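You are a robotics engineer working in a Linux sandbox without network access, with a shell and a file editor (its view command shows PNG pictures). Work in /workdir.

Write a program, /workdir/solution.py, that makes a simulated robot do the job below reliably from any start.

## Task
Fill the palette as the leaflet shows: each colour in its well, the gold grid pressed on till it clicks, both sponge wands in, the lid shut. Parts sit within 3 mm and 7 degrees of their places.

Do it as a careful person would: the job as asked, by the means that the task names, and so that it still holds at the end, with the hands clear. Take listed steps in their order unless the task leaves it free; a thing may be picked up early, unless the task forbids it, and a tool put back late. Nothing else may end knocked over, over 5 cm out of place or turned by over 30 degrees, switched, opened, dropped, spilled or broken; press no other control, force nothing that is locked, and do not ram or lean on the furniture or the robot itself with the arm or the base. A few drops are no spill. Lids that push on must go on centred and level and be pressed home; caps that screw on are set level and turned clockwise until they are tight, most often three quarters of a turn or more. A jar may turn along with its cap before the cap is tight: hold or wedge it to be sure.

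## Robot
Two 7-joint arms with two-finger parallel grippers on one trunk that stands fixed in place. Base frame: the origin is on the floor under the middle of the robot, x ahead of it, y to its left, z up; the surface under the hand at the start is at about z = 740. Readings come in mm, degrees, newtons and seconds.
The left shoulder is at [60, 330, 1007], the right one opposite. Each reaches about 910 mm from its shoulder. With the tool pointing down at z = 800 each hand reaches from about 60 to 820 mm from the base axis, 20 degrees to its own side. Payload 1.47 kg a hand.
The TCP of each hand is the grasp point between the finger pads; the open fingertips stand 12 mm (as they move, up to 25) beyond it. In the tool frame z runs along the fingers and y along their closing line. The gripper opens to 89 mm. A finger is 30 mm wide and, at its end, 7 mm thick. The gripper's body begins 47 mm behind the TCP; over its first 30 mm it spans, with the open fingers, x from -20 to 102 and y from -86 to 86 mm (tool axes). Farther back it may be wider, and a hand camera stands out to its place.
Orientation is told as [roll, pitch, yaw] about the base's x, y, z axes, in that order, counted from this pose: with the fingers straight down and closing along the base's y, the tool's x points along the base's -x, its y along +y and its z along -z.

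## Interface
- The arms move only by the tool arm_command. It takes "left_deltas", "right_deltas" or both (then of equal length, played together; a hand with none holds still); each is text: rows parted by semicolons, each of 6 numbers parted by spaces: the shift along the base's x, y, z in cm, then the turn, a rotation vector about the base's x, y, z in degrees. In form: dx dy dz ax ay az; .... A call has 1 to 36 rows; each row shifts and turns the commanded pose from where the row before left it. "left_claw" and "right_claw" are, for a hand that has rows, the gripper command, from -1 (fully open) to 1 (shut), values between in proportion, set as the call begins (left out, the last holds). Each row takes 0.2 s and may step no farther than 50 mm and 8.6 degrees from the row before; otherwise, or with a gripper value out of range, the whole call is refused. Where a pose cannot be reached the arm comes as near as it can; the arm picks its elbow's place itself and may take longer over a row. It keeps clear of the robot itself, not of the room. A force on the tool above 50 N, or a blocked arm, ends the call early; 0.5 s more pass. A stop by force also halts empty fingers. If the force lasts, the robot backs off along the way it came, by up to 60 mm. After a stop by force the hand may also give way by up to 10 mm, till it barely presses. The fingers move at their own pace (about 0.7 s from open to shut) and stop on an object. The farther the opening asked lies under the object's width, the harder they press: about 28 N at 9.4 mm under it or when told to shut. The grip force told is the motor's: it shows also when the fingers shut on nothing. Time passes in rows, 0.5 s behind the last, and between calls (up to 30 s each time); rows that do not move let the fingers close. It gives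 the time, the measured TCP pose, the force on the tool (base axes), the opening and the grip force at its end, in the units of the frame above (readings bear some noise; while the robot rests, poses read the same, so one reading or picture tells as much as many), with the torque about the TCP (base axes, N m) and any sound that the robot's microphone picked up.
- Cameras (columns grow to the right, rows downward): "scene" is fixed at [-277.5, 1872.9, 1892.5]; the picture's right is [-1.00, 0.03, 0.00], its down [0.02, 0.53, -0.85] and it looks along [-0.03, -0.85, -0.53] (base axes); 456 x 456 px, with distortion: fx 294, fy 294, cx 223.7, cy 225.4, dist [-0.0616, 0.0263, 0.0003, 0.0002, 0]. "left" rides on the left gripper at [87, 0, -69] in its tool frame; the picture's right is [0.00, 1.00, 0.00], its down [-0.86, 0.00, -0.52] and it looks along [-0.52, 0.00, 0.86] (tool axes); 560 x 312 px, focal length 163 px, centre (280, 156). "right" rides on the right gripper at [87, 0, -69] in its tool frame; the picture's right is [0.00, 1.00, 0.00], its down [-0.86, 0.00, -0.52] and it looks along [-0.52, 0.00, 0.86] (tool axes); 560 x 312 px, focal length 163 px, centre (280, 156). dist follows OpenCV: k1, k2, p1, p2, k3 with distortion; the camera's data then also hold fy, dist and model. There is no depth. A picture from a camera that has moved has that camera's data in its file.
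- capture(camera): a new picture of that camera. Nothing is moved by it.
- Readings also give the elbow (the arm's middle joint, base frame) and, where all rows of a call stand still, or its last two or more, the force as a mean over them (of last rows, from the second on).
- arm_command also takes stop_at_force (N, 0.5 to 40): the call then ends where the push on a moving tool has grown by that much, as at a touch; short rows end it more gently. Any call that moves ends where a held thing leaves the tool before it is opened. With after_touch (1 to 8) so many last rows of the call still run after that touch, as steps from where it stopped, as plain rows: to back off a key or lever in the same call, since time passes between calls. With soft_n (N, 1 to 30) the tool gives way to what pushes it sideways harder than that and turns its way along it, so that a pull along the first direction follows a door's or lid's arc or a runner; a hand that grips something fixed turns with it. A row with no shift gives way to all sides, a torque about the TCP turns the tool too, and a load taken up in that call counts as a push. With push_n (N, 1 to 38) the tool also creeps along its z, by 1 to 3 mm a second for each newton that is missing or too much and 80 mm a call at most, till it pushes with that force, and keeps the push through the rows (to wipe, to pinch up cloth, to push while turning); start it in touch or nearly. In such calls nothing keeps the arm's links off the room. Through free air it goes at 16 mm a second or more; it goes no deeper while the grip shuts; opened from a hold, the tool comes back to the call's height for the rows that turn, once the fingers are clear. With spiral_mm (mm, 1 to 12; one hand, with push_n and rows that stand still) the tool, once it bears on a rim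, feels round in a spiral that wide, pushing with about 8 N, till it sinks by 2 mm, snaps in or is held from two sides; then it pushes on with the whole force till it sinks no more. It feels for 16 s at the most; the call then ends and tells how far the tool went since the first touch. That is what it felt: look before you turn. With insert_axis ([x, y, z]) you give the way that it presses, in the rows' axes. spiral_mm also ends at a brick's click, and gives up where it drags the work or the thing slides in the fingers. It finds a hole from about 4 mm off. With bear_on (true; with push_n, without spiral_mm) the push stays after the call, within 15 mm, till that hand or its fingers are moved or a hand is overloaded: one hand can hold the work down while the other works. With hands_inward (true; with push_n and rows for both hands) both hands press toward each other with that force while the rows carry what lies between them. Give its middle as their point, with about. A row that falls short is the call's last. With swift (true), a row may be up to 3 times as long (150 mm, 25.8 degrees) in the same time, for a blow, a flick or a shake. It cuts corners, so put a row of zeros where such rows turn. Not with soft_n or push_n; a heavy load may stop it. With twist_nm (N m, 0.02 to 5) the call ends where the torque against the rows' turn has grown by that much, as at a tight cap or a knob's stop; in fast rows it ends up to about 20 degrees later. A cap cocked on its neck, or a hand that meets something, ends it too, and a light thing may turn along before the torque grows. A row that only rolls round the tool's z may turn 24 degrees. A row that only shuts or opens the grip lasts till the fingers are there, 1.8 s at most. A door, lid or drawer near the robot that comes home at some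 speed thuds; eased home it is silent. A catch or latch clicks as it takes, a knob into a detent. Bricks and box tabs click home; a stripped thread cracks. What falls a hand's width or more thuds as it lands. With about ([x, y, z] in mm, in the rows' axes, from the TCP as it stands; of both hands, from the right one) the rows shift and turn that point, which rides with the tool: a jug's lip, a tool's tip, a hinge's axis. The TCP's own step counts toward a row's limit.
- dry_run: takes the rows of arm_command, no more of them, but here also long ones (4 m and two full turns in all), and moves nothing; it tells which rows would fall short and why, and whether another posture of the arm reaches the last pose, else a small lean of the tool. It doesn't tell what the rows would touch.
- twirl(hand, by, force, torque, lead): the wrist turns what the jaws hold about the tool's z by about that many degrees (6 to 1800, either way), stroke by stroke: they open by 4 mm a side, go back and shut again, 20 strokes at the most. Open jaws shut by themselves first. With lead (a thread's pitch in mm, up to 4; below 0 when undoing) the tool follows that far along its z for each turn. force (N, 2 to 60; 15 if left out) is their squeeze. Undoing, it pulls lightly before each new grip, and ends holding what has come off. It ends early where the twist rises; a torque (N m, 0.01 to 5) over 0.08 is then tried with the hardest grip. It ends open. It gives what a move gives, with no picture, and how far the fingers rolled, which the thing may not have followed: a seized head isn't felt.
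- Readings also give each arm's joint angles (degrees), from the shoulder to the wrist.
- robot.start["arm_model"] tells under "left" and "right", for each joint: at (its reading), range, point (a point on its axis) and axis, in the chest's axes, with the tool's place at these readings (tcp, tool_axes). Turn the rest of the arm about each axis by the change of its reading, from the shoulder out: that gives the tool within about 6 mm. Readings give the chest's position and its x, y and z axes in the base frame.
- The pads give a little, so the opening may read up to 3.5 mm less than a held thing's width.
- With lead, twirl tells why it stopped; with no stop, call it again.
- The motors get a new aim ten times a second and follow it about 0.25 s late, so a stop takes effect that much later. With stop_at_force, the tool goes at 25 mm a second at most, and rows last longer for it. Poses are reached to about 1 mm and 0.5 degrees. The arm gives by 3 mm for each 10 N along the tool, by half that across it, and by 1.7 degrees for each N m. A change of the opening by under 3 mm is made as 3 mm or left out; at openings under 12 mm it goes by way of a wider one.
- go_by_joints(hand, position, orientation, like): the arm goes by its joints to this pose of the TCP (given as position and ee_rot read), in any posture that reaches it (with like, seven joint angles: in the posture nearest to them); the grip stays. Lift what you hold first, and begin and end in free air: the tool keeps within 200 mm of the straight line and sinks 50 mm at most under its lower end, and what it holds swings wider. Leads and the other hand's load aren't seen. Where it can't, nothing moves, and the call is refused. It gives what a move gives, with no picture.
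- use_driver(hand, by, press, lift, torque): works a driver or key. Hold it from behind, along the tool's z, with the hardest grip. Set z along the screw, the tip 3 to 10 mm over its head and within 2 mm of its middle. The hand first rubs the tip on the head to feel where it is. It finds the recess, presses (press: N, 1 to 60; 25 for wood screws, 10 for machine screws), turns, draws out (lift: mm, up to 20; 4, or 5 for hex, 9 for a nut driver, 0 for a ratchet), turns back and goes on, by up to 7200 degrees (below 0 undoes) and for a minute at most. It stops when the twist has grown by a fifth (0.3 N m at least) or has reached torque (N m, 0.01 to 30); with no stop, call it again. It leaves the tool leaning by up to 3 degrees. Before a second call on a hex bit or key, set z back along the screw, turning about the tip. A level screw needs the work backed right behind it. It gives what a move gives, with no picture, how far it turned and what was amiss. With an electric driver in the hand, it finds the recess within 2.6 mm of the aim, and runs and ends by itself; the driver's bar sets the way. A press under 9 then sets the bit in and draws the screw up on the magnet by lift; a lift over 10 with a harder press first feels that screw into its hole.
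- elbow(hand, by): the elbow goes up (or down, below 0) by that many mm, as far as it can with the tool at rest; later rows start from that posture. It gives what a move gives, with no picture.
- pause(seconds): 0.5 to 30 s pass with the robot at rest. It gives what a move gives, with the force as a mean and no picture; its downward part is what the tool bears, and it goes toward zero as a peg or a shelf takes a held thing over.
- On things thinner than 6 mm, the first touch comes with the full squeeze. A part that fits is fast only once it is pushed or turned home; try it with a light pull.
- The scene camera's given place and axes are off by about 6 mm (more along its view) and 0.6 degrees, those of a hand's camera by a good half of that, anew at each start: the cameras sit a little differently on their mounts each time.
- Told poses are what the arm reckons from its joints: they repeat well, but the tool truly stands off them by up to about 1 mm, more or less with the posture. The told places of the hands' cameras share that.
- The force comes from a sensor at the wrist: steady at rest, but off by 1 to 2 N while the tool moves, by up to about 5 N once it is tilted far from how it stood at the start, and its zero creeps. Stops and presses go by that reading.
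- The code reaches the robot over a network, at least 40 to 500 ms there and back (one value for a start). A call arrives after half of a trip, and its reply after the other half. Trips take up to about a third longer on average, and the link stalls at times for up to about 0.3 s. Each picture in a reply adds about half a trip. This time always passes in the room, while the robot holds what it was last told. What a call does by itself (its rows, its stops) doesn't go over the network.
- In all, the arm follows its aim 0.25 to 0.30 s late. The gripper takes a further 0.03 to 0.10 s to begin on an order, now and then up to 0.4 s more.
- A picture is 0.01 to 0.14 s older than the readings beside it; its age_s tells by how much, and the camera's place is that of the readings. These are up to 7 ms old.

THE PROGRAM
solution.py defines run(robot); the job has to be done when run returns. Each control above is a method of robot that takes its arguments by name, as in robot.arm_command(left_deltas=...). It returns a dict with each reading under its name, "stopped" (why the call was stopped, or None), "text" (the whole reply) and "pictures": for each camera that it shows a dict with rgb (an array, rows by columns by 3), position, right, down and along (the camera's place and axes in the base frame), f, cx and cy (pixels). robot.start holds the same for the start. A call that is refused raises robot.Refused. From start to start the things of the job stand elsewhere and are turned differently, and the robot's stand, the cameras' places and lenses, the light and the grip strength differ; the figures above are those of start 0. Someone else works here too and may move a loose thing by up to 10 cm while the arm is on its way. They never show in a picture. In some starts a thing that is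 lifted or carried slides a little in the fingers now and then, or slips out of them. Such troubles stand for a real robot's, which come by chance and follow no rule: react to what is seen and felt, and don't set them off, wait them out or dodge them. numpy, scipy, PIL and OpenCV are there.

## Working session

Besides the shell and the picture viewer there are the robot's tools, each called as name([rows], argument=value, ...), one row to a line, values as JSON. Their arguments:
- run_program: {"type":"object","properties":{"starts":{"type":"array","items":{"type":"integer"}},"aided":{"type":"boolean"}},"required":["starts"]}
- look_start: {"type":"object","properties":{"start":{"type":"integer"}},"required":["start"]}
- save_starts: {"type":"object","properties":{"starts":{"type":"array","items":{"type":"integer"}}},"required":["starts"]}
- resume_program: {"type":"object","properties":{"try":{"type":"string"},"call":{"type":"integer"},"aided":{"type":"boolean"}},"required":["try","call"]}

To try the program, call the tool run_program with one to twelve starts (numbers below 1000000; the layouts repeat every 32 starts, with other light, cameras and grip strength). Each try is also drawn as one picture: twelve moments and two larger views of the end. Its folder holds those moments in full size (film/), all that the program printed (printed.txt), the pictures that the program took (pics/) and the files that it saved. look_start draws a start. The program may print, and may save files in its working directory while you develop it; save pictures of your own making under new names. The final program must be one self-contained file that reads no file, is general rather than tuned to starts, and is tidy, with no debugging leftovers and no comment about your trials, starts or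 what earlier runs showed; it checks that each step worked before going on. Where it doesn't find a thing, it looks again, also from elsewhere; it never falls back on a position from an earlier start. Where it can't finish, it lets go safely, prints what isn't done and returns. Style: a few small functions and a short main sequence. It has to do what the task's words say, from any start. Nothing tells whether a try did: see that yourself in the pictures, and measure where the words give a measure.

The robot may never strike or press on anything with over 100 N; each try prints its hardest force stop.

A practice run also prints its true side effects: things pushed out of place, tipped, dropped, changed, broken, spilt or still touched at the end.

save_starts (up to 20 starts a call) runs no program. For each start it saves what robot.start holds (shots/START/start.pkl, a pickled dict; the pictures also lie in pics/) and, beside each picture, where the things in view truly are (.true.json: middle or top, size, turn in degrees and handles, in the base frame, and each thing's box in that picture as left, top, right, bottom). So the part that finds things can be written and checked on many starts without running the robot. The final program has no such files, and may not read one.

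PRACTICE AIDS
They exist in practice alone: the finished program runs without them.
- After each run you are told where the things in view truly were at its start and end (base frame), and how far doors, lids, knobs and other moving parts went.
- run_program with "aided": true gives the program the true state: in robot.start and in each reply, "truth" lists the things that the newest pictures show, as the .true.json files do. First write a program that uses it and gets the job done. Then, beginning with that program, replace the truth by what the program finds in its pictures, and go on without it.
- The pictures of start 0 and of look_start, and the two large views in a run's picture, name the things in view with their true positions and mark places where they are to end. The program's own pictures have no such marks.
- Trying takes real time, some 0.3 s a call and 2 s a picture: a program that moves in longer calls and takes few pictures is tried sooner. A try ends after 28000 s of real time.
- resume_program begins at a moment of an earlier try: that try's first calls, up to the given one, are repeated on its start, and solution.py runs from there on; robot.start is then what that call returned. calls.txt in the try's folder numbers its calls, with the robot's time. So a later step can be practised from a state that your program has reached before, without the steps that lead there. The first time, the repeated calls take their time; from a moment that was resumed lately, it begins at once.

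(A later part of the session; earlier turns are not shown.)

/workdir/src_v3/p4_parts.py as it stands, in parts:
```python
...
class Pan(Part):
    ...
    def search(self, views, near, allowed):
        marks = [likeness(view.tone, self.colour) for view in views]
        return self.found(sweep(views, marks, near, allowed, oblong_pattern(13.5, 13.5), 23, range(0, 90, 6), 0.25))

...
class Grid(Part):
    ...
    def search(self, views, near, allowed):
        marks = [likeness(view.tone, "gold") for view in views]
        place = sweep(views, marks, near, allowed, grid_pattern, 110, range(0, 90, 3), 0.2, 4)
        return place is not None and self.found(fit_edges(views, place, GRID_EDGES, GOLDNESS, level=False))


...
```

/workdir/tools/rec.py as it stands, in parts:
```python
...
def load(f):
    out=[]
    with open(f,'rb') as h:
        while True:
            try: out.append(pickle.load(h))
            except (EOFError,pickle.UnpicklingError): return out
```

```bash
cd /workdir; cat src/p2*.py
```

```text
# ---- Finding things in pictures ----

DARKNESS, GOLDNESS = np.full(3, -1 / 3), np.array([0.6, 0.4, -1.0])


def merged(views, marks, points):
    """One map of the marks of several views, at a mesh of points. The nearest view counts most."""
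    total, count = 0, 1e-9
    for view, own in zip(views, marks):
        values, seen = view.sample(points, own)
        weight = seen * (100 / np.linalg.norm(points - view.eye, axis=-1)) ** 4
        total, count = total + weight * values, count + weight
    return np.float32(total / count)


def best_match(marks, points, pattern, yaws, reach=132, allowed=True):
    """How well, and at which place, a pattern fits a map of marks best.

    The pattern is a function of x and y. It gives masks, each above 0 where the marks should be high.
    """
    step = np.linalg.norm(points[1, 0] - points[0, 0])
    best = (-np.inf, None)
    for yaw in yaws:
        local = mesh(np.array([0, 0, 0, -yaw]), reach, reach, step)
        fits = [cv2.filter2D(marks, -1, np.float32(mask / np.abs(mask).sum()), borderType=cv2.BORDER_CONSTANT)
                for mask in pattern(local[..., 0], local[..., 1])]
        fit = allowed * (np.min(fits, 0) + np.mean(fits, 0)) / 2
        if fit.max() > best[0]:
            best = (fit.max(), np.array([*points[np.unravel_index(fit.argmax(), fit.shape)], yaw]))
    return best


def case_pattern(x, y):
    outside = np.maximum(np.abs(x + 16.5) - 77.5, np.abs(y) - 61)
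    return [(outside < 0) - 1.0 * ((outside > 6) & (outside < 34))]


def spot_case(views):
    """Roughly where the black case's middle well is, or None."""
    points = mesh(np.array([540, 0, CASE_TOP, 0]), 360, 480, 3)
    dark = merged(views, [np.sign(view.tone @ DARKNESS - 0.65) for view in views], points)
    fit, place = best_match(dark, points, case_pattern, range(-20, 21, 4))
    return place if fit > 0.6 else None


COLOURS = {"cream": (0.22, 0.16, 0.01), "yellow": (0.30, 0.12, -1.03), "orange": (0.25, -0.39, -1.03),
           "pink": (0.30, -0.16, -0.01), "red": (0.03, -1.10, -0.98), "brown": (-0.48, -0.83, -1.00),
           "green": (-0.78, -0.19, -0.69), "blue": (-0.95, -0.58, 0.03), "purple": (-0.35, -0.80, -0.14)}
SHADES = {**COLOURS, "bench": (0, 0, 0), "black": (-1.1, -1.12, -1.11), "gold": (0.1, -0.13, -0.76),
          "handle": (0.06, -0.56, -0.30)}


def unlikeness(tones, shade):
    """How far tones are from a shade, seen directly or through the clear lid. Brightness counts little."""
    weights = np.float32(np.eye(3) - 0.28)
    veiled = [np.log((1 - veil) * np.exp(shade) + veil * np.array([0.84, 0.77, 0.76])) for veil in (0, 0.36, 0.52)]
    return np.min([np.linalg.norm((tones - np.float32(tone)) @ weights, axis=-1) for tone in veiled], 0)


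def likeness(tones, name):
    """From -1 to 1: how much nearer tones are to one shade than to any other."""
    own = unlikeness(tones, SHADES[name])
    other = np.min([unlikeness(tones, shade) for key, shade in SHADES.items() if key != name], 0)
    return (other - own) / (other + own)


def greyness(tones):
    """High on light grey things like a pan's back, low on dark and coloured ones."""
    return np.clip(tones.mean(-1) - np.ptp(tones, axis=-1), -0.5, 0.25)


def name_of(tone):
    """The pan colour that a tone is, or None."""
    misses = {name: unlikeness(tone, shade) for name, shade in {**COLOURS, None: (0, 0, 0)}.items()}
    name = min(misses, key=misses.get)
    return name if misses[name] < 0.15 else None


def in_local(place, points):
    return (points[..., :3] - place[:3]) @ turn(0, 0, place[3])


def on_bench(case, point):
    """Whether a point is in the working space between the bench's edge, the wall, the bottles and the leaflet."""
    x, y, _ = np.moveaxis(in_local(case, point), -1, 0)
    return (x > -255) & (x < 215) & (y > -410) & (y < 345)


def fit_pan(view, guess, colour):
    """The place of a pan of this colour that covers the guessed point, or None."""
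    points = mesh(np.array([*guess[:3], 0]), 32, 32, 0.5)
    tones, seen = view.sample(points)
    offsets = (points - guess[:3]) @ (1, 1j, 0)
    core, ring = seen & (np.abs(offsets) < 6), seen & (np.abs(np.abs(offsets) - 22) < 2)
    if not (core.any() and ring.any()):
        return None
    tints = np.exp(tones) - np.exp(tones).mean(-1, keepdims=True)
    inside, outside = np.median(tints[core], 0), np.median(tints[ring], 0)
    if np.linalg.norm(inside) < 1.2 * np.linalg.norm(outside):
        return None
    cover = (tints - outside) @ (inside - outside) / np.sum((inside - outside) ** 2)
    patches = cv2.connectedComponents(np.uint8(cv2.GaussianBlur(cover, (0, 0), 1) > 0.5))[1]
    patch = (patches == np.median(patches[core])) & (patches > 0)
    if not 500 < patch.sum() / 4 < 900 or seen[patch].mean() < 0.97:
        return None
    middle = offsets[patch].mean()
    if abs(middle) > 7 or name_of(np.median(tones[np.abs(offsets - middle) < 7], 0)) != colour:
        return None
    spokes = offsets[patch] - middle
    oblong, square = (np.sum(spokes ** power) / np.sum(np.abs(spokes) ** power) for power in (2, 4))
    if abs(oblong) > 0.16 or abs(square) < 0.2:
        return None
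    return np.array([guess[0] + middle.real, guess[1] + middle.imag, guess[2], np.angle(-square, deg=True) / 4])


def find_pans(view, case, colours=COLOURS, height=TABLE + PAN_HEIGHT):
    """The pans that a view shows whole, by colour."""
    smooth, found = cv2.GaussianBlur(view.tone, (0, 0), 0.8), {}
    bare = unlikeness(smooth, (0, 0, 0))
    for colour in colours:
        alike = view.free & (unlikeness(smooth, COLOURS[colour]) < np.minimum(bare, 0.16))
        alike = cv2.morphologyEx(alike, cv2.MORPH_OPEN, np.ones((3, 3)))
        _, _, sizes, middles = cv2.connectedComponentsWithStats(alike)
        for index in np.argsort(-sizes[1:, cv2.CC_STAT_AREA]) + 1:
            guess = view.lift(middles[index], height)
            if on_bench(case, guess) and np.linalg.norm(guess - view.eye) < 480:
                place = fit_pan(view, guess, colour)
                if place is not None:
                    found[colour] = place
                    break
    return found


def calibrate(views, sightings):
    """Finds how the camera really sits on its hand, from pans that several of its views show."""
    names = sorted({colour for found in sightings for colour in found})
    pixels = [{colour: view.project(place[:3]) for colour, place in found.items()}
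              for view, found in zip(views, sightings)]

    def misses(unknowns):
        spots = dict(zip(names, unknowns[6:].reshape(-1, 2)))
        result = [unknowns[:3] / 12, unknowns[3:6] / 1.5]
        for view, found in zip(views, pixels):
            view.set_mount(unknowns[:6])
            result += [view.project(np.r_[spots[colour], TABLE + PAN_HEIGHT]) - found[colour] for colour in found]
        return np.concatenate(result)

    spots = [np.median([found[colour][:2] for found in sightings if colour in found], 0) for colour in names]
    mount = least_squares(misses, np.r_[np.zeros(6), np.ravel(spots)], loss="cauchy", f_scale=0.5).x[:6]
    for view in views:
        view.set_mount(mount)
    return mount


def edge_marks(x, y, z=0.0, sides="+x -x +y -y"):
    """Points along some sides of a level rectangle, each with its outward direction."""
    marks = []
    for side in sides.split():
        sign, spans = float(side[0] + "1"), (x, y) if side[1] == "x" else (y, x)
        for run in np.arange(spans[1][0] + 4, spans[1][1] - 3.9, 3.0):
            mark = np.array([[spans[0][int(sign > 0)], run, z], [sign, 0, 0]])
            marks.append((mark if side[1] == "x" else mark[:, [1, 0, 2]]).ravel())
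    return np.array(marks)


WELLS = [(x, y) for x in (PITCH, 0, -PITCH) for y in (PITCH, 0, -PITCH)]
CASE_EDGES = np.vstack([edge_marks((-56, 61), (-61.1, 61.1), 0, "+y -y"), edge_marks((-91, -61), (-61, 61), 8, "+y -y")]
                       + [edge_marks((-56, 60.9), span, 0, "+x") for span in ((-62, -44), (-33, 33), (44, 62))])
OPENING_EDGES = edge_marks((-15.2, 15.2), (-15.2, 15.2)) * (1, 1, 1, -1, -1, 1)
GRID_EDGES = np.vstack([edge_marks((-61, 61), (-61, 61))] + [OPENING_EDGES + (*well, 0, 0, 0, 0) for well in WELLS])


def edge_shifts(view, pose, edges, quality, span):
    """How far out a view shows each edge mark of a thing at a pose, and how that changes with the pose."""
    axes, offsets = axes_of(pose) @ DOWN, np.arange(-span, span + 0.1, 0.25)
    arms, normals = edges[:, :3] @ axes.T, edges[:, 3:] @ axes.T
    rays = pose[:3] + arms - view.eye
    tones, seen = view.sample(pose[:3] + arms[:, None] + normals[:, None] * offsets[:, None])
    fall = -gaussian_filter1d(np.exp(tones) @ quality, 2, axis=1, order=1, mode="nearest")
    peak = np.maximum(fall - 0.6 * fall.max(1, keepdims=True), 1e-9)
    shifts = np.where(fall.max(1) > 0.006, peak @ offsets / peak.sum(1), 50)
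    pulls = normals - axes[:, 2] * dot(normals, rays) / dot(axes[:, 2], rays)
    usable = seen.all(1) & (dot(normals, rays)[:, 0] > 0)
    return shifts[usable], np.c_[pulls, np.radians(np.cross(arms, pulls))[:, [2, 0, 1]]][usable]


def fit_edges(views, place, edges, quality, level=True):
    """Refines a place by those of a thing's top edges that stand against what lies behind it, or gives None.

    The quality weighs red, green and blue so that it is higher on the thing. For a thing that need not be level,
    the height is fitted too and the lean is added to the place.
    """
    pose, free = make_pose(place, place[3]), [0, 1, 3] if level else list(range(6))
    for span in (5.0, 5.0, 2.5) if level else (8.0, 6.0, 5.0, 4.0, 2.5):
        shifts, rates = map(np.concatenate, zip(*(edge_shifts(view, pose, edges, quality, span) for view in views)))
        rates, change = rates[:, free], np.zeros(len(free))
        for scale in (4, 2, 1, 0.6, 0.6):
            weighted = rates.T / (1 + ((shifts - rates @ change) / scale) ** 2)
            change = np.linalg.solve(weighted @ rates + 0.01 * np.eye(len(free)), weighted @ shifts)
        pose[free] += change
    agreed = np.abs(shifts - rates @ change) < 1.2
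    firm = np.linalg.eigvalsh(rates[agreed].T @ rates[agreed])[0] > 2.5
    return pose[:free[-1] + 1] if firm and agreed.mean() > 0.55 else None


def grid_pattern(x, y):
    outside = np.maximum(np.abs(x), np.abs(y)) - 61
    hole = np.maximum(np.abs(wrap(x, PITCH)), np.abs(wrap(y, PITCH)))
    return [(outside < 0) * ((hole > 15) - 1.0 * (hole < 10)) - 0.5 * ((outside > 8) & (outside < 16))]


def find_grid(views, case, height=TABLE + 8):
    """The place of the gold grid if it lies level, or None."""
    points = mesh(np.array([*at(case, -20, -30)[:2], height - 3, 0]), 270, 400, 2.5)
    gold = merged(views, [np.sign(view.tone @ GOLDNESS - 0.3) for view in views], points)
    fit, place = best_match(gold, points, grid_pattern, range(0, 90, 4))
    if fit < 0.5:
        return None
    place[2] = height
    nearest = sorted(views, key=lambda view: np.linalg.norm(view.eye - place[:3]))[:3]
    return fit_edges(nearest, place, GRID_EDGES, GOLDNESS)


def oblong_pattern(half_x, half_y):
    """A pattern with one mask for each side of a rectangle: a band inside it against a band outside."""
    def pattern(x, y):
        sides = ((x, y, half_x, half_y), (-x, y, half_x, half_y), (y, x, half_y, half_x), (-y, x, half_y, half_x))
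        for out, run, half, span in sides:
            inner, outer = ((np.abs(run) < span - 1) & (out > low) & (out < high)
                            for low, high in ((max(half - 7.5, 1 - half), half - 1), (half + 0.5, half + 3.5)))
            yield inner / inner.sum() - outer / outer.sum()
    return pattern


def sweep(views, marks, near, allowed, pattern, reach, yaws, least, rise=2):
    """The place round a point where a pattern fits best, at whichever height the views agree on it, or None."""
    meshes = (mesh(np.array([*near[:2], height, 0]), reach + 120, reach + 120, rise / 2)
              for height in np.arange(TABLE + 4, TABLE + 31, rise))
    fit, place = max((best_match(merged(views, marks, points), points, pattern, yaws, reach, allowed(points))
                      for points in meshes), key=lambda match: match[0])
    return place if fit > least else None


def find_upright(views, marks, near, allowed):
    """The place of a pan that stands or leans on its edge, with x the way that its colour faces, or None."""
    points = mesh(np.array([*near[:2], TABLE + 16, 0]), 120, 120, 1)
    shown = [cv2.blur(np.float32(merged([view], [own], points) > 0.3), (15, 15)) for view, own in zip(views, marks)]
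    total = sum(shown) * allowed(points)
    if total.max() < 0.6:
        return None
    best = np.unravel_index(total.argmax(), total.shape)
    facing = sum(area[best] * unit(view.eye - points[best]) for view, area in zip(views, shown))
    return np.array([*points[best][:2], TABLE + 28, np.degrees(np.arctan2(facing[1], facing[0]))])


def pinkness(tones):
    """About 1 on a wand's handle and 0 on grey, white and gold things."""
    return np.clip(np.exp(tones) @ (1.0, -1.9, 0.9) / 0.65, 0, 1)


def fit_wand(view, guess):
    """The place of the wand whose handle passes the guessed point, with its axis as the place's z, or None."""
    points = mesh(np.array([*guess[:3], 0]), 46, 46, 0.5)
    tones, seen = view.sample(points)
    offsets, pink = (points - guess[:3]) @ (1, 1j, 0), cv2.GaussianBlur(np.float32(pinkness(tones)), (0, 0), 1)
    best = np.where(np.abs(offsets) < 5, pink, 0)
    patches = cv2.connectedComponents(np.uint8(pink > 0.5 * best.max()))[1]
    patch = patches == patches.flat[best.argmax()]
    middle = offsets[patch].mean()
    heading = np.exp(0.5j * np.angle(np.sum((offsets[patch] - middle) ** 2)))
    spokes = (offsets[patch] - middle) / heading
    length, width = 12 ** 0.5 * spokes.real.std(), 12 ** 0.5 * spokes.imag.std()
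    if best.max() < 0.3 or not (47 < length < 62 and width < 12) or seen[patch].mean() < 0.97:
        return None
    slant = (guess[:3] - view.eye) @ (1, 1j, 0) / heading / (view.eye[2] - guess[2])
    middle -= (2.5 * slant.real + 1j * slant.imag) * heading
    return np.array([guess[0] + middle.real, guess[1] + middle.imag, guess[2], np.angle(heading, deg=True)])


def find_wands(view, case, height=TABLE + 15):
    alike = view.free & (unlikeness(cv2.GaussianBlur(view.tone, (0, 0), 0.6), SHADES["handle"]) < 0.16)
    _, _, sizes, middles = cv2.connectedComponentsWithStats(alike)
    found = []
    for guess in view.lift(middles[1:][sizes[1:, cv2.CC_STAT_AREA] > 12], height):
        place = fit_wand(view, guess) if on_bench(case, guess) and np.linalg.norm(guess - view.eye) < 420 else None
        if place is not None and all(np.linalg.norm(place[:2] - other[:2]) > 4 for other in found):
            found.append(place)
    return found


def find_leaflet(views, case):
    """The middle of the leaflet's foot, where the bench meets its white paper."""
    best = (-np.inf, None)
    for yaw in case[3] + np.arange(-8, 9, 2):
        points = mesh(np.array([*at(case, 230, 0, -12), yaw]), 50, 140, 2)
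        rise = 0
        for view in views:
            tones, seen = view.sample(points)
            rise += np.clip(gaussian_filter1d(tones[..., 0], 1.5, axis=0, order=1), -0.05, 0.05) * (seen & seen[::-1])
        rise = rise.mean(1)
        if rise.max() > best[0]:
            best = (rise.max(), np.array([*points[rise.argmax(), 70], yaw]))
    return best[1]


def colour_ends(view, point, direction, half_width):
    """How far from a point, in a direction, the coloured face under it ends. None if it is not coloured."""
    runs, across = np.arange(-9, 9.1, 0.25), np.linspace(-half_width, half_width, 9)
    tones, _ = view.sample(point + runs[:, None, None] * direction + across[:, None] * view.tool[:, 1])
    tints = (np.exp(tones) - np.exp(tones).mean(-1, keepdims=True)).mean(1)
    inside = tints[:12].mean(0)
    if np.linalg.norm(inside) < 0.03:
        return None
    fall = -gaussian_filter1d(tints @ inside, 2, order=1, mode="nearest")
    peak = np.maximum(fall - 0.6 * fall.max(), 1e-12)
    return peak @ runs / peak.sum()


def lid_edge(case, angle, y=0.0):
    return at(case, *HINGE + turn(0, angle, 0) @ (-LID_LENGTH, y, 0))


def lid_angle(view, case):
    """How far the lid stands open, by the gold tab in the middle of its edge. None if the tab is not in sight."""
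    angles, across = np.arange(60, 125, 0.5), np.arange(-42, 43, 4)
    tones, seen = view.sample(np.array([[lid_edge(case, angle, y) for y in across] for angle in angles]))
    gold = np.clip(tones @ GOLDNESS, 0, 0.7)
    tab, rim = ((gold * seen)[:, part].sum(1) / (seen[:, part].sum(1) + 1)
                for part in (abs(across) < 20, abs(across) > 24))
    fit = gaussian_filter1d(tab - rim, 1.5)
    return angles[fit.argmax()] if fit.max() > 0.1 else None
```

```bash
cd /workdir; cat tools/tr.sh; cat tools/lf.py; ls runs/028_start218; head -80 runs/028_start218/printed.txt | cut -c1-220
```

```text
#!/bin/bash
# tr.sh run from to [width]
awk -v a=$2 -v b=$3 '$1 ~ /^[0-9]+$/ {n=$1} n>=a && n<=b {print}' /workdir/runs/$1/trace.txt | sed 's/ cpu .*//; s/| J.*//' | grep -v "^# > sight\|capture\|^# < [a-z_]* None *$" | cut -c1-${4:-170}
"""look_for results against the truth"""
import sys,glob,re; sys.path[:0]=['/workdir/tools']
from rec import load
import numpy as np
for run in sys.argv[1:]:
    L=load(f'/workdir/runs/{run}/log.pkl'); T=open(f'/workdir/runs/{run}/trace.txt').read().split('\n'); n=0; print(run)
    for l in T:
        if re.match(r'\d+ ',l): n=int(l.split()[0])
        if l.startswith('# > look_for'): n0=n
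        if l.startswith('# PRINT') and 'staged' not in l: print('   ',n,l[8:70].split('[')[0])
        m=re.match(r'# < take \((\w+)',l)
        if l.startswith('# > tip_over'): print('   ',n,'tip over')
        m=re.match(r'# < look_for None (\w+) (\w+)@(\[.*\]) (.*) cpu (.*)',l)
        if m:
            key={'pan':m[1]+' col','grid':'gold grid','wand':'sponge'}[m[2]]; p=np.array(eval(m[3]))
            c=[t for k,a,r in L[n0+3:n+1] for t in r.get('truth',[]) if t['name'].startswith(key)]
            t=min(c[::-1],key=lambda t:np.linalg.norm(np.array(t['centre'])-p[:3])//20) if c else None
            print(f' {n0}-{n}',m[1],m[2],m[3],m[4],'| true',t and (t['centre'],t['yaw'],t.get('tilt')))
calls.txt
film
film.png
log.pkl
pics
printed.txt
solution.py
trace.txt
[259] the left hand fell short of a pose
[288] the left hand fell short of a pose
[315] the left hand fell short of a pose
[340] the left hand fell short of a pose
[366] the left hand fell short of a pose
[392] the left hand fell short of a pose
[418] the left hand fell short of a pose
[444] the left hand fell short of a pose
[468] the left hand fell short of a pose
[492] the left hand fell short of a pose
[518] the left hand fell short of a pose
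[545] the left hand fell short of a pose
[570] the left hand fell short of a pose
[596] the left hand fell short of a pose
[622] the left hand fell short of a pose
[648] the left hand fell short of a pose
[672] the left hand fell short of a pose
[698] the left hand fell short of a pose
[726] the left hand fell short of a pose
[751] the left hand fell short of a pose
[776] the left hand fell short of a pose
[802] the left hand fell short of a pose
[827] the left hand fell short of a pose
[854] the left hand fell short of a pose
[854] Not done, as a step failed again and again: the blue pan is not in, the purple pan is not in, the gold grid is not in, the inner wand is not in, the outer wand is not in, the lid is not shut.
```

```bash
cd /workdir; cat tools/spy.py tools/rec.py tools/jt.py tools/crop.py tools/tru.py
```

```text
"""dev: notes in trace.txt on entering the steps, and truth comparisons"""
import numpy as np,time,builtins
def install(core,robot):
    t=robot.t
    def note(*a): print('#',*a,file=t,flush=True)
    def pr(*a): builtins.print(f'[{robot.n}]',*a); note('PRINT',*a)
    core.print=pr
    def fmt(x):
        if isinstance(x,np.ndarray): return str(x.round(1).tolist())
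        if isinstance(x,core.Grip): return f'G({fmt(x.anchor)},{x.twist},{x.tilt},{x.roll})'
        if isinstance(x,core.Part): return f'{x.name}@{fmt(x.place)}'
        if isinstance(x,core.Hand): return x.side
        if isinstance(x,(tuple,list)): return '('+','.join(map(fmt,x))+')'
        if isinstance(x,(core.Bench,core.View)): return '.'
        if isinstance(x,float): return f'{x:.2f}'
        return str(x)
    def wrapf(owner,name,extra=None):
        f=getattr(owner,name)
        def g(*a,**k):
            note('>',name,*map(fmt,a)); t0=time.process_time()
            r=f(*a,**k); note('<',name,fmt(r),extra(*a) if extra else '',f'cpu {time.process_time()-t0:.1f}'); return r
        setattr(owner,name,g)
    for n in 'sight take release lay_aside lower_home seat press over_lid shut_lid recover lid_angle tip_over set_down check_pans'.split(): wrapf(core,n)
    wrapf(core,'look_for',lambda b,p:fmt(p)+' '+p.lie)
    wrapf(core,'survey',lambda b:fmt([b.case,b.leaflet,*b.parts]))
    wrapf(core.Bench,'remeasure',lambda b,*a:fmt(b.case))
    for c in(core.Pan,core.Wand): wrapf(c,'seen_held')
"""dev proxy: logs every call, pickles replies for offline replay; can replay the first calls of a log"""
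import pickle,time,numpy as np
class Rec:
    def __init__(s,robot,name='log.pkl',replay=None,upto=0):
        s._r=robot; s.Refused=robot.Refused; s.f=open(name,'wb'); s.n=0; s.t=open('trace.txt','w')
        s.old=load(f'/workdir/runs/{replay}/log.pkl')[:upto+1] if replay else []
        s.start=s.old[0][2] if replay else robot.start; s.upto=upto; s.last=None
        pickle.dump(('start',{},s.start),s.f)
    def __getattr__(s,k):
        def call(**a):
            if s.n<s.upto:
                k0,a0,r=s.old[s.n+1]
                assert k0==k,(s.n+1,k0,k)
            else: r=getattr(s._r,k)(**a)
            s.n+=1; s.last=r
            pickle.dump((k,a,r),s.f); s.f.flush()
            h=a.get('hand') or a.get('camera') or ('left' if 'left_deltas' in a else 'right')
            if h+'_position' in r:
                n=len(a.get(h+'_deltas','').split(';'))
                o=' '.join(f"{x.replace('stop_at_force','saf').split('_')[-1]}={round(y,2)}" for x,y in a.items() if isinstance(y,(int,float)))
                c=lambda v:str(v).replace(' ','')
                print(s.n,k[:3],h[0],n,o,r['clock'],c(r[h+'_position']),c(r[h+'_ee_rot']),'F'+c(r[h+'_contact_force']),'w',r[h+'_grip_width'],(r['stopped'] or '').replace('stopped in row','STOP')[:70],r.get('heard',''),'| J'+c([round(v) for v in r[h+'_joint angles']]),file=s.t,flush=True)
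            else: print(s.n,k,h,r.get('text','')[:200].replace('\n',' '),file=s.t,flush=True)
            return r
        return call
def load(f):
    out=[]
    with open(f,'rb') as h:
        while True:
            try: out.append(pickle.load(h))
            except (EOFError,pickle.UnpicklingError): return out
import sys; sys.path[:0]=['/workdir/tools']
from rec import load
L=load(f'/workdir/runs/{sys.argv[1]}/log.pkl'); R=list(map(int,sys.argv[2:]))
for a,b in zip(R[::2],R[1::2]):
  for n in range(a,b+1):
    k,x,r=L[n]; h=x.get('hand') or ('left' if 'left_deltas' in x else 'right')
    if h+'_position' in r: print(n,k[:2],*[round(v) for v in r[h+'_position']],'/',*[round(v) for v in r[h+'_ee_rot']],'J',*[round(v) for v in r[h+'_joint angles']],end=' || ' if n%2 else '\n')
  print()
from dv import *
# crop.py run x y z half calls...
L=load(f'/workdir/runs/{sys.argv[1]}/log.pkl'); P=np.array(list(map(float,sys.argv[2:5]))); h=int(sys.argv[5]); C=list(map(int,sys.argv[6:]))
ims=[];lab=[]
for v in views_in(L):
    if C[0]<=v.call<=C[1] if len(C)==2 else v.call in C:
        c=v.project(P).astype(int)
        if 0<c[0]<560 and 0<c[1]<312:
            im=np.pad(v.rgb,((h,h),(h,h),(0,0)))[c[1]:c[1]+2*h,c[0]:c[0]+2*h]; ims.append(im*150/v.bench_colour().mean());lab.append(v.call)
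sheet('/workdir/view/a.png',ims,min(len(ims),5),110/h,lab)
import sys; sys.path[:0]=['/workdir/tools']
from rec import load
L=load(f'/workdir/runs/{sys.argv[1]}/log.pkl'); last=None
for n,(k,a,r) in enumerate(L):
    for t in r.get('truth',[]):
        if t['name'].startswith(sys.argv[2]):
            d=(t['centre'],t.get('yaw'),t.get('tilt'),t.get('now'))
            if d!=last and (len(sys.argv)<4 or int(sys.argv[3])<=n<=int(sys.argv[4])): print(n,*[x for x in d if x is not None],end=' | ')
            last=d
print()
```

```bash
cd /workdir; awk '$1 ~ /^[0-9]+$/ {n=$1} n>=236 && n<=292 {print}' runs/028_start218/trace.txt | sed 's/ cpu .*//' | cut -c1-220; python tools/lf.py 028_start218 | head -20
```

```text
236 capture left taken
# < sight [598.2, -29.9, 756.0, -0.0] 
# < seat None 
# > take . blue pan@[445.4, 48.2, 748.0, -26.1]
237 go_ l 1  364.4 [598.1,-29.4,810.3] [0.0,0.0,0.5] F[0.0,0.1,0.0] w 43.9   | J[175,-100,-68,74,-107,108,-115]
238 arm l 4 claw=0.01 365.9 [540.5,0.0,806.0] [0.0,-0.1,24.2] F[0.0,0.1,-0.1] w 43.9   | J[162,-98,-76,94,-98,104,-82]
239 go_ l 1  366.8 [540.7,-0.1,806.0] [0.1,-0.1,24.1] F[-0.3,0.1,0.1] w 43.9   | J[161,-95,-79,94,-94,101,-82]
240 arm l 5 claw=0.01 368.4 [482.9,28.1,804.2] [-0.2,-0.1,48.2] F[-0.2,0.0,0.0] w 43.9   | J[152,-97,-80,110,-93,102,-51]
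241 go_ l 1  369.3 [483.4,28.6,804.0] [-0.1,-0.2,48.2] F[0.1,0.2,0.1] w 43.9   | J[151,-93,-82,110,-90,99,-51]
242 arm l 4 claw=0.01 370.8 [444.7,47.7,801.6] [-0.1,0.0,63.8] F[0.3,0.0,0.0] w 43.9   | J[145,-93,-82,120,-89,98,-31]
# > sight . left blue pan@[445.4, 48.2, 748.0, -26.1] 7.00 10.00
243 capture left taken
# < sight [446.4, 48.5, 748.0, -26.3] 
244 arm l 3  372.2 [445.8,47.9,782.3] [-0.1,0.0,63.7] F[0.0,0.1,0.0] w 43.9   | J[145,-94,-85,120,-91,97,-32]
245 arm l 16 saf=4.0 376.0 [446.5,47.6,763.5] [0.0,0.0,63.7] F[-0.1,0.2,0.9] w 43.9 STOP 16 (left hand): the force on the tool changed by as much as was a  | J[145,-96,-87,120,-93,96,-32]
246 arm l 1  376.8 [446.5,47.6,763.4] [0.0,0.0,63.7] F[0.2,0.6,2.7] w 43.9   | J[145,-96,-87,120,-93,96,-32]
247 arm l 2  377.9 [446.3,49.0,766.7] [-0.1,0.0,63.7] F[0.0,-0.2,-0.1] w 43.9   | J[145,-95,-86,120,-93,96,-32]
248 arm l 2  378.9 [446.3,48.9,766.7] [-0.1,0.0,63.7] F[0.1,0.0,-0.2] w 43.9   | J[145,-95,-86,120,-93,96,-32]
249 arm l 3 claw=0.55 381.0 [446.3,48.9,766.8] [-0.1,0.0,63.7] F[0.1,0.0,-0.1] w 28.1   | J[145,-95,-86,120,-93,96,-32]
250 arm l 4  382.4 [446.2,48.5,801.7] [-0.1,0.0,63.7] F[0.1,0.2,-0.3] w 28.1   | J[145,-94,-82,120,-89,98,-32]
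# < take (left,G([0.3, 0.0, 18.8],0,0.0,0.0),[597.0, -67.5, 756.0, 0.4]) 
# > seat . left G([0.3, 0.0, 18.8],0,0.0,0.0)
251 go_ l 1  383.5 [445.9,47.8,801.5] [-0.1,0.0,63.7] F[-0.1,0.1,-0.1] w 28.1   | J[147,-103,-77,120,-96,107,-32]
252 arm l 5  385.1 [503.4,5.8,804.5] [-0.2,0.1,40.2] F[0.0,0.3,0.0] w 28.1   | J[157,-94,-81,103,-92,99,-61]
253 go_ l 1  386.1 [503.2,5.6,804.5] [-0.1,0.1,40.2] F[0.0,0.1,0.0] w 28.1   | J[158,-100,-76,103,-97,105,-61]
254 arm l 5  387.7 [559.8,-38.2,807.0] [-0.1,0.0,16.2] F[-0.1,0.3,-0.1] w 28.1   | J[170,-93,-80,83,-94,100,-92]
255 go_ l 1  388.6 [559.8,-37.8,807.3] [-0.1,0.0,16.3] F[-0.1,0.0,0.0] w 28.1   | J[169,-92,-81,83,-93,98,-92]
256 arm l 4  389.9 [583.9,-56.9,808.0] [0.0,-0.2,6.5] F[-0.2,0.2,0.1] w 28.1   | J[175,-87,-87,73,-88,94,-105]
257 arm l 3  390.9 [584.8,-56.1,808.3] [0.0,0.2,5.9] F[0.0,0.1,-0.3] w 28.1   | J[175,-83,-92,72,-82,90,-107]
258 arm l 3  391.9 [583.7,-58.0,808.3] [0.0,0.0,5.9] F[-0.1,0.0,-0.3] w 28.1   | J[176,-84,-90,72,-84,92,-106]
259 arm l 3  392.9 [584.8,-57.0,807.8] [0.0,0.0,5.9] F[0.0,0.3,-0.2] w 28.1   | J[176,-84,-90,72,-84,92,-106]
# PRINT the left hand fell short of a pose
# > recover .
260 arm l 3 claw=0.55 394.1 [584.6,-57.2,807.8] [0.0,0.0,5.9] F[0.1,0.4,-0.2] w 28.1   | J[176,-84,-90,72,-84,92,-106]
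261 arm l 3  395.3 [584.1,-56.8,820.8] [0.0,0.0,5.9] F[0.1,0.1,-0.2] w 28.1   | J[176,-83,-90,72,-83,92,-106]
# > lay_aside . left
# > set_down . left G([0.3, 0.0, 18.8],0,0,0.0) [489.0, -68.4, 748.0, 0.4]
262 go_ l 1  396.4 [584.1,-55.8,820.5] [0.0,0.0,5.9] F[0.0,0.0,-0.1] w 28.1   | J[175,-83,-90,72,-83,92,-106]
263 arm l 4  397.9 [513.6,-64.7,806.5] [-0.2,0.2,2.1] F[0.1,0.2,0.1] w 28.1   | J[170,-84,-89,89,-84,91,-99]
264 go_ l 1  399.2 [513.7,-64.5,806.8] [-0.4,0.3,2.0] F[0.0,0.1,-0.1] w 28.1   | J[175,-108,-65,90,-109,113,-102]
265 arm l 2  400.2 [489.3,-68.6,800.6] [0.3,-0.2,0.4] F[0.0,0.3,-0.1] w 28.1   | J[173,-105,-70,94,-105,110,-99]
266 arm l 26 saf=3.0 405.9 [489.1,-68.9,766.7] [0.3,-0.2,0.4] F[0.0,0.5,0.7] w 28.1 STOP 25 (left hand): the force on the tool changed by as much as was a  | J[169,-96,-84,94,-96,97,-97]
267 arm l 1  406.7 [489.1,-69.0,766.7] [0.2,-0.2,0.4] F[-0.2,0.3,2.2] w 28.1   | J[169,-96,-84,94,-96,97,-97]
# > release left G([0.3, 0.0, 18.8],0,0,0.0) [489.0, -68.4, 748.0, 0.4]
268 arm l 3 claw=0.28 408.1 [489.0,-68.7,765.8] [0.2,-0.2,0.4] F[-0.1,0.2,0.0] w 31.9   | J[169,-96,-84,94,-96,97,-97]
269 arm l 4  409.5 [488.7,-69.1,799.7] [0.2,-0.2,0.4] F[-0.3,-0.1,-0.1] w 31.9   | J[170,-93,-82,93,-93,99,-97]
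# < release None 
# < set_down None 
# < lay_aside None 
# < recover None 
# > take . blue pan@[489.0, -68.4, 748.0, 0.4]
270 go_ l 1  410.6 [489.0,-68.7,799.5] [0.3,-0.2,0.5] F[0.0,0.1,0.1] w 31.9   | J[169,-91,-84,93,-90,97,-97]
271 arm l 2 claw=0.01 411.6 [488.6,-68.5,801.8] [-0.2,-0.2,0.5] F[0.0,-0.1,-0.2] w 43.9   | J[169,-91,-84,94,-90,96,-97]
# > sight . left blue pan@[489.0, -68.4, 748.0, 0.4] 7.00 10.00
272 capture left taken
# < sight [487.2, -67.9, 748.0, 0.7] 
273 arm l 3  413.1 [486.8,-68.3,782.7] [-0.2,-0.2,0.4] F[0.1,0.1,0.1] w 43.9   | J[168,-92,-85,95,-92,95,-97]
274 arm l 16 saf=4.0 416.7 [486.6,-68.5,763.8] [-0.2,-0.2,0.5] F[0.0,0.2,0.5] w 43.9 STOP 15 (left hand): the force on the tool changed by as much as was a  | J[168,-93,-87,95,-93,93,-97]
275 arm l 1  417.5 [486.6,-68.6,763.7] [-0.2,-0.2,0.4] F[0.1,0.3,2.2] w 44.4   | J[168,-93,-87,95,-93,93,-97]
276 arm l 2  418.5 [487.7,-67.9,766.8] [0.2,0.4,0.9] F[-0.3,0.0,-0.1] w 43.9   | J[169,-92,-87,94,-92,94,-97]
277 arm l 2  419.5 [486.6,-67.7,766.9] [0.1,-0.2,0.8] F[-0.1,0.3,0.0] w 43.9   | J[168,-92,-87,94,-92,93,-96]
278 arm l 2  420.6 [487.6,-67.6,768.0] [0.1,-0.2,0.3] F[0.0,0.2,0.1] w 43.9   | J[168,-92,-87,94,-92,93,-97]
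279 arm l 3 claw=0.55 422.2 [487.6,-67.5,768.0] [0.1,-0.2,0.3] F[0.0,0.2,0.0] w 28.1   | J[168,-92,-87,94,-92,93,-97]
280 arm l 4  423.6 [487.0,-68.1,801.7] [-0.1,0.1,0.8] F[0.3,0.2,-0.4] w 28.1   | J[169,-90,-84,94,-89,95,-97]
# < take (left,G([0.5, 0.0, 20.0],0,0.0,0.0),[597.0, -67.5, 756.0, 0.4]) 
# > seat . left G([0.5, 0.0, 20.0],0,0.0,0.0)
281 go_ l 1  424.5 [487.2,-67.7,801.4] [-0.1,0.1,0.8] F[-0.2,0.4,-0.1] w 28.1   | J[169,-88,-86,94,-87,94,-97]
282 arm l 4  425.9 [566.8,-67.4,808.0] [-0.1,0.1,0.8] F[0.0,0.0,-0.2] w 28.1   | J[175,-83,-91,75,-83,91,-109]
283 arm l 2  426.9 [568.5,-66.6,808.2] [-0.1,0.1,0.8] F[0.1,0.0,-0.1] w 28.1   | J[175,-82,-92,75,-82,90,-109]
284 go_ l 1  427.8 [568.1,-66.8,807.7] [-0.1,0.1,0.7] F[0.1,0.2,0.0] w 28.1   | J[175,-84,-90,75,-84,91,-109]
285 arm l 2  428.6 [569.7,-66.6,808.1] [-0.1,0.1,0.8] F[0.0,0.2,-0.1] w 28.1   | J[176,-84,-90,74,-84,91,-109]
286 arm l 2  429.5 [570.8,-66.2,807.9] [-0.1,0.1,0.8] F[-0.2,0.1,0.0] w 28.1   | J[176,-84,-90,74,-84,91,-110]
287 arm l 2  430.3 [571.6,-65.1,808.8] [-0.1,0.1,0.8] F[0.0,0.4,-0.1] w 28.1   | J[176,-84,-90,74,-84,91,-110]
288 arm l 2  431.1 [572.3,-65.1,808.7] [-0.1,0.1,0.8] F[0.1,0.3,-0.1] w 28.1   | J[176,-84,-90,74,-84,91,-110]
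# PRINT the left hand fell short of a pose
# > recover .
289 arm l 3 claw=0.55 432.3 [572.3,-65.1,808.7] [-0.1,0.1,0.8] F[0.1,0.4,-0.1] w 28.1   | J[176,-84,-90,74,-84,91,-110]
290 arm l 3  433.6 [572.3,-65.2,822.0] [-0.4,0.0,0.7] F[-0.2,0.4,-0.2] w 28.1   | J[175,-83,-90,74,-83,92,-110]
# > lay_aside . left
# > set_down . left G([0.5, 0.0, 20.0],0,0,0.0) [489.0, -68.4, 748.0, 0.4]
291 go_ l 1  434.6 [572.3,-65.1,821.9] [-0.5,0.1,0.7] F[-0.2,0.2,-0.1] w 28.1   | J[175,-83,-90,74,-83,92,-110]
292 arm l 4  436.0 [489.6,-67.6,802.3] [-0.1,-0.2,0.3] F[0.2,0.3,-0.1] w 28.1   | J[168,-83,-90,94,-83,89,-98]
028_start218
    259 the left hand fell short of a pose
    288 the left hand fell short of a pose
    315 the left hand fell short of a pose
    340 the left hand fell short of a pose
    366 the left hand fell short of a pose
    392 the left hand fell short of a pose
    418 the left hand fell short of a pose
    444 the left hand fell short of a pose
    468 the left hand fell short of a pose
    492 the left hand fell short of a pose
    518 the left hand fell short of a pose
    545 the left hand fell short of a pose
    570 the left hand fell short of a pose
    596 the left hand fell short of a pose
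    622 the left hand fell short of a pose
    648 the left hand fell short of a pose
    672 the left hand fell short of a pose
    698 the left hand fell short of a pose
    726 the left hand fell short of a pose
```

```bash
cd /workdir; python - <<'E'
import sys; sys.path[:0]=['/workdir/tools']
from rec import load
L=load('/workdir/runs/028_start218/log.pkl')
for n in range(1,262):
    k,x,r=L[n]; h=x.get('hand') or ('left' if 'left_deltas' in x else 'right')
    if h=='left' and 'left_position' in r and (k!='arm_command' or n%3==0):
        print(n,k[:2],*[round(v) for v in r[h+'_position']],'/',*[round(v) for v in r[h+'_ee_rot']],'J',*[round(v) for v in r[h+'_joint angles']], 'like' if 'like' in x else '', *[round(v) for v in x.get('like',[])])
print(L[0][2]['arm_model']['left']['range'])
E
```

```text
3 go 555 259 999 / 0 0 0 J 142 -98 -45 99 -92 135 -123 like 146 -102 -40 99 -97 141 -124
5 go 531 158 954 / 0 0 15 J 144 -92 -59 104 -85 121 -97 like 158 -110 -40 104 -104 142 -99
6 ar 523 123 940 / 0 0 20 J 146 -92 -62 104 -85 118 -89 
8 go 523 124 940 / 0 0 20 J 145 -88 -65 104 -82 114 -89 like 163 -112 -40 105 -107 142 -91
9 ar 542 121 942 / 0 0 43 J 146 -86 -66 100 -82 113 -69 
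10 go 542 121 942 / 0 0 43 J 145 -83 -69 100 -79 110 -69 like 164 -110 -40 101 -109 140 -71
12 go 560 118 946 / 0 0 66 J 160 -103 -48 95 -103 132 -49 like 165 -108 -40 96 -111 139 -51
14 go 642 106 957 / 0 0 165 J 174 -99 -39 71 -122 133 33 like 201 -109 0 76 -180 147 6
15 ar 652 104 960 / 0 0 -180 J 173 -95 -44 67 -117 129 48 
17 go 652 104 959 / 0 0 180 J 174 -96 -42 67 -119 130 48 like 201 -107 0 71 -180 144 21
18 ar 623 107 941 / 0 0 158 J 164 -96 -52 79 -106 125 34 
19 go 623 106 941 / 0 0 158 J 168 -101 -45 80 -114 130 32 like 171 -103 -40 80 -120 134 31
21 go 563 113 902 / 0 0 114 J 151 -97 -63 98 -94 118 1 like 203 -128 0 104 -180 156 -42
24 go 542 113 890 / 0 0 100 J 150 -102 -61 104 -96 121 -11 like 204 -132 0 110 -180 158 -56
26 go 560 112 882 / 0 0 78 J 147 -93 -70 100 -89 110 -35 like 204 -132 0 106 -180 155 -79
27 ar 578 108 874 / 0 0 55 J 149 -92 -71 96 -90 109 -60 
28 go 578 108 874 / 0 0 55 J 148 -89 -74 96 -88 106 -60 like 203 -130 0 102 -180 152 -102
30 go 596 106 867 / 0 0 33 J 150 -87 -78 92 -86 102 -85 like 203 -129 0 98 -180 149 -125
33 go 613 104 860 / 0 0 10 J 166 -113 -47 89 -121 129 -116 like 202 -128 0 93 -180 145 -148
35 go 550 191 897 / 0 0 33 J 139 -101 -61 108 -94 121 -84 like 196 -133 0 114 -181 161 -132
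36 ar 487 277 933 / 0 0 55 J 120 -97 -59 121 -80 120 -63 
37 go 487 277 933 / 0 0 55 J 117 -92 -62 121 -77 115 -64 like 187 -133 0 129 -180 175 -118
39 go 424 364 971 / 0 0 78 J 104 -98 -51 128 -70 125 -46 like 118 -112 -40 127 -78 142 -41
202 go 339 480 1020 / 0 0 108 J 77 -91 -44 129 -58 125 -36 like 86 -98 -40 128 -61 133 -30
204 go 372 414 986 / 0 0 106 J 84 -91 -50 134 -60 118 -28 like 102 -108 -40 132 -67 138 -18
206 go 420 317 933 / 0 0 103 J 98 -84 -62 135 -66 105 -20 like 171 -135 0 135 -115 180 -21
207 ar 469 219 880 / 0 0 100 J 116 -81 -75 128 -74 96 -15 
208 go 470 219 880 / 0 0 100 J 119 -92 -71 127 -79 106 -13 like 195 -144 0 134 -180 171 -65
213 ar 469 219 764 / 0 0 100 J 115 -96 -87 132 -93 96 -14 
216 ar 468 219 767 / 0 0 99 J 115 -96 -87 132 -93 96 -14 
219 go 469 220 801 / 0 0 99 J 116 -90 -83 131 -86 95 -14 like 195 -158 0 138 -180 160 -66
221 go 498 161 803 / 0 0 77 J 129 -95 -81 121 -90 100 -33 like 201 -153 0 128 -180 155 -83
222 ar 528 103 804 / 0 0 54 J 142 -93 -82 110 -90 99 -55 
223 go 528 103 804 / 0 0 54 J 143 -98 -78 110 -94 104 -55 like 206 -146 0 116 -180 150 -101
225 go 558 46 806 / 0 0 31 J 154 -92 -81 96 -92 99 -79 like 210 -139 0 103 -180 144 -120
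227 go 588 -12 808 / 0 0 8 J 175 -111 -57 82 -118 117 -109 like 213 -129 0 86 -180 136 -139
228 ar 597 -31 809 / 0 0 0 J 175 -101 -67 74 -108 108 -116 
231 ar 598 -30 790 / 0 0 1 J 174 -100 -73 74 -104 104 -114 
234 ar 598 -29 810 / 0 0 0 J 173 -96 -75 74 -100 103 -114 
237 go 598 -29 810 / 0 0 0 J 175 -100 -68 74 -107 108 -115 like 214 -126 0 79 -180 133 -146
239 go 541 0 806 / 0 0 24 J 161 -95 -79 94 -94 101 -82 like 215 -137 0 100 -180 143 -121
240 ar 483 28 804 / 0 0 48 J 152 -97 -80 110 -93 102 -51 
241 go 483 29 804 / 0 0 48 J 151 -93 -82 110 -90 99 -51 like 215 -146 0 117 -180 150 -97
246 ar 446 48 763 / 0 0 64 J 145 -96 -87 120 -93 96 -32 
249 ar 446 49 767 / 0 0 64 J 145 -95 -86 120 -93 96 -32 
251 go 446 48 802 / 0 0 64 J 147 -103 -77 120 -96 107 -32 like 216 -152 0 126 -180 154 -80
252 ar 503 6 804 / 0 0 40 J 157 -94 -81 103 -92 99 -61 
253 go 503 6 804 / 0 0 40 J 158 -100 -76 103 -97 105 -61 like 216 -142 0 109 -180 147 -104
255 go 560 -38 807 / 0 0 16 J 169 -92 -81 83 -93 98 -92 like 216 -131 0 88 -180 137 -127
258 ar 584 -58 808 / 0 0 6 J 176 -84 -90 72 -84 92 -106 
261 ar 584 -57 821 / 0 0 6 J 176 -83 -90 72 -83 92 -106 
[[-175.0, 175.0], [-116.0, 118.0], [-175.0, 175.0], [-3.0, 181.0], [-175.0, 175.0], [-95.0, 178.0], [-175.0, 175.0]]
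```

```bash
cd /workdir; python - <<'E'
import sys,glob,pickle,re; sys.path[:0]=['/workdir/tools']
seen={}
for f in sorted(glob.glob('/workdir/runs/*/log.pkl')):
    n=int(re.search(r'start(\d+)',f)[1])
    if n in seen: continue
    try:
        with open(f,'rb') as h: k,a,r=pickle.load(h)
    except Exception as e: continue
    if r['clock']>0: continue
    seen[n]=r
for f in glob.glob('/workdir/shots/*/start.pkl'):
    n=int(f.split('/')[-2])
    if n not in seen: seen[n]=pickle.load(open(f,'rb'))
for n in sorted(seen,key=lambda n:(n%32,n)):
    r=seen[n]
    print(n%32,n,'L',*[round(v) for v in r['left_position']],'J',*[round(v) for v in r['left_joint angles']],'| R',*[round(v) for v in r['right_position']],'J',*[round(v) for v in r['right_joint angles']])
E
```

```text
0 0 L 452 101 1030 J 28 -5 3 112 0 73 -150 | R 410 -295 1040 J -48 -35 41 128 23 81 164
0 32 L 459 55 1010 J 27 2 8 108 0 70 -145 | R 430 -318 1058 J -64 -38 49 122 27 86 156
1 1 L 461 46 1009 J 29 3 6 107 0 70 -144 | R 382 -375 1079 J -58 -39 35 125 21 88 150
1 33 L 387 61 1052 J 37 -11 2 114 1 76 -141 | R 420 -427 1035 J -70 -31 44 125 21 79 145
2 2 L 390 40 1060 J 33 -8 8 110 1 78 -140 | R 378 -267 1061 J -57 -50 44 127 32 93 157
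2 34 L 460 46 983 J 24 4 12 110 -1 66 -144 | R 422 -340 1049 J -55 -33 41 125 21 82 158
3 3 L 443 134 1064 J 58 -11 -28 111 -5 78 -148 | R 430 -263 1002 J 20 -20 -9 130 -3 69 -167
3 99 L 436 155 1064 J 58 -15 -29 114 -7 79 -149 | R 442 -221 983 J 40 -16 -22 129 -6 65 -159
4 4 L 389 40 1088 J 36 -8 5 105 1 82 -139 | R 428 -312 1006 J 45 -26 -36 131 -16 72 -163
4 228 L 388 50 1048 J 33 -9 7 114 1 76 -140 | R 404 -329 1037 J -51 -36 39 130 22 81 158
5 5 L 459 62 999 J 29 1 5 110 0 68 -146 | R 391 -247 1054 J 20 -27 -5 128 -2 79 -164
5 101 L 456 80 1025 J 29 -2 3 110 0 72 -148 | R 376 -270 1072 J -55 -48 42 126 30 94 158
6 6 L 436 154 994 J 45 -12 -19 125 -4 67 -152 | R 480 -234 1010 J 52 -11 -36 119 -7 70 -161
6 38 L 444 131 1028 J 50 -10 -21 116 -4 72 -150 | R 514 -238 1004 J 13 -2 -2 114 0 69 -168
7 7 L 388 50 1064 J 33 -10 7 111 1 78 -141 | R 429 -438 1053 J -71 -28 44 121 19 80 146
7 39 L 458 64 1010 J 27 0 6 109 0 70 -146 | R 437 -360 1030 J -57 -28 43 125 19 77 158
8 8 L 455 87 978 J 28 -2 4 117 0 65 -148 | R 384 -259 980 J -67 -64 55 136 48 92 147
8 232 L 448 116 982 J 31 -6 -2 120 0 65 -151 | R 444 -271 1008 J 28 -18 -17 128 -5 70 -166
9 9 L 376 110 1064 J 61 -20 -22 120 -7 79 -138 | R 344 -187 1007 J 22 -31 4 139 2 72 -156
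9 105 L 383 78 1069 J 47 -14 -8 114 -2 79 -140 | R 426 -316 1061 J -53 -32 42 122 21 83 162
10 10 L 463 8 1076 J 27 8 13 90 -2 82 -140 | R 279 -370 1039 J -57 -62 27 144 23 95 138
10 106 L 462 -24 1019 J 31 12 12 94 -2 74 -137 | R 375 -410 1087 J -62 -38 33 124 19 89 145
11 11 L 388 47 1052 J 36 -9 5 113 1 76 -140 | R 451 -408 1010 J -66 -23 47 125 18 72 153
11 203 L 462 30 1013 J 24 5 13 104 -1 72 -142 | R 468 -381 1022 J -66 -22 51 121 18 74 158
12 12 L 390 38 1048 J 40 -8 1 112 0 76 -138 | R 503 -392 1071 J -93 -26 69 106 24 85 151
13 13 L 455 90 1027 J 29 -3 3 111 0 72 -149 | R 415 -335 1032 J -60 -38 45 128 26 81 154
14 14 L 420 194 1059 J 83 -31 -48 119 -23 83 -138 | R 427 -177 1022 J 46 -17 -21 124 -6 72 -152
14 238 L 422 191 1037 J 32 -18 -10 123 -3 74 -156 | R 435 -157 1047 J 56 -15 -27 117 -7 76 -149
15 15 L 452 98 990 J 27 -4 3 117 0 67 -150 | R 441 -372 1055 J -71 -33 50 120 25 83 150
15 47 L 458 70 1025 J 28 -1 6 108 0 73 -147 | R 430 -280 1036 J 19 -21 -10 126 -4 75 -169
15 207 L 447 121 1039 J 41 -8 -12 113 -2 74 -150 | R 442 -300 1031 J -64 -37 53 124 29 82 158
16 16 L 436 155 1022 J 78 -19 -46 120 -14 73 -143 | R 425 -183 1042 J 43 -18 -18 122 -6 75 -153
17 17 L 461 37 991 J 23 4 13 108 -1 68 -143 | R 419 -348 1010 J -54 -32 42 131 22 75 158
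17 113 L 390 32 1053 J 32 -7 9 110 1 76 -139 | R 512 -376 1006 J -84 -16 72 115 16 71 162
17 241 L 389 41 1073 J 35 -8 6 108 1 80 -139 | R 470 -433 1049 J -64 -16 44 115 11 77 156
18 18 L 463 -11 987 J 28 11 13 101 -2 69 -138 | R 376 -379 1067 J -57 -40 34 128 21 87 149
19 19 L 458 62 983 J 26 1 8 113 0 66 -146 | R 378 -268 1073 J -55 -48 42 125 30 94 158
20 20 L 435 157 1050 J 40 -13 -14 117 -3 76 -152 | R 440 -302 1044 J -64 -36 52 122 28 83 158
20 116 L 430 172 1000 J 39 -14 -14 126 -4 68 -154 | R 388 -254 1076 J 44 -31 -23 125 -12 84 -155
20 212 L 381 90 1065 J 38 -15 -1 117 0 79 -143 | R 389 -250 1075 J 44 -30 -23 125 -11 84 -155
21 21 L 526 12 1052 J 14 19 25 81 -8 82 -141 | R 398 -385 1088 J -62 -36 37 121 21 89 149
21 117 L 456 78 1018 J 29 -2 4 110 0 71 -148 | R 418 -333 1059 J -65 -40 46 123 28 87 152
21 213 L 463 10 992 J 25 8 14 104 -2 69 -140 | R 317 -337 990 J -63 -65 41 147 36 91 138
22 22 L 457 75 1039 J 29 -2 4 107 0 75 -147 | R 478 -239 985 J 48 -10 -34 123 -6 66 -163
23 23 L 481 95 1086 J 25 1 4 96 0 83 -151 | R 510 -393 990 J -94 -22 76 116 23 71 154
24 24 L 451 102 1008 J 27 -4 3 115 0 69 -150 | R 451 -286 1001 J -66 -36 59 126 31 77 159
24 120 L 388 53 1081 J 34 -10 6 108 1 81 -141 | R 499 -382 1009 J -75 -16 62 117 14 71 161
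24 248 L 388 52 1072 J 36 -10 4 110 1 80 -140 | R 391 -248 1062 J 20 -27 -5 127 -2 80 -164
25 25 L 463 -9 1018 J 30 10 11 97 -2 74 -138 | R 455 -451 985 J -73 -19 51 126 16 67 150
26 26 L 445 130 980 J 48 -8 -20 123 -3 65 -150 | R 427 -179 1042 J 43 -17 -18 121 -5 75 -153
26 122 L 371 127 1078 J 57 -22 -20 119 -7 82 -140 | R 422 -189 1018 J 35 -18 -12 126 -4 71 -155
26 218 L 556 259 999 J 115 -31 -91 104 -32 77 -148 | R 478 -237 995 J 50 -11 -34 122 -7 67 -162
27 27 L 454 89 980 J 28 -2 3 117 0 65 -149 | R 497 -357 1085 J -87 -28 66 105 26 88 154
28 28 L 389 45 1082 J 33 -8 8 107 1 81 -140 | R 437 -306 999 J -66 -39 56 129 32 78 156
28 124 L 459 60 1016 J 29 1 5 108 0 71 -146 | R 428 -357 1031 J -56 -31 42 127 20 78 157
28 252 L 376 108 1074 J 60 -19 -21 117 -7 81 -138 | R 465 -313 979 J 48 -17 -41 128 -12 66 -167
29 29 L 378 100 1069 J 51 -17 -13 117 -4 80 -141 | R 409 -217 1041 J 28 -22 -8 126 -3 76 -159
29 125 L 374 115 1072 J 61 -21 -22 119 -8 81 -138 | R 405 -225 1037 J 20 -23 -2 128 -1 75 -162
29 221 L 445 127 1026 J 39 -8 -11 116 -2 72 -151 | R 442 -252 1059 J 30 -18 -16 120 -5 78 -164
30 30 L 448 116 1031 J 33 -7 -4 114 -1 73 -151 | R 475 -245 1008 J 46 -12 -31 121 -7 70 -163
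31 31 L 441 140 1001 J 40 -10 -13 122 -2 68 -152 | R 399 -234 1048 J 20 -25 -3 127 -1 77 -163
31 127 L 450 110 1052 J 27 -6 2 110 0 76 -151 | R 403 -228 1073 J 20 -24 -3 123 -1 81 -162
```

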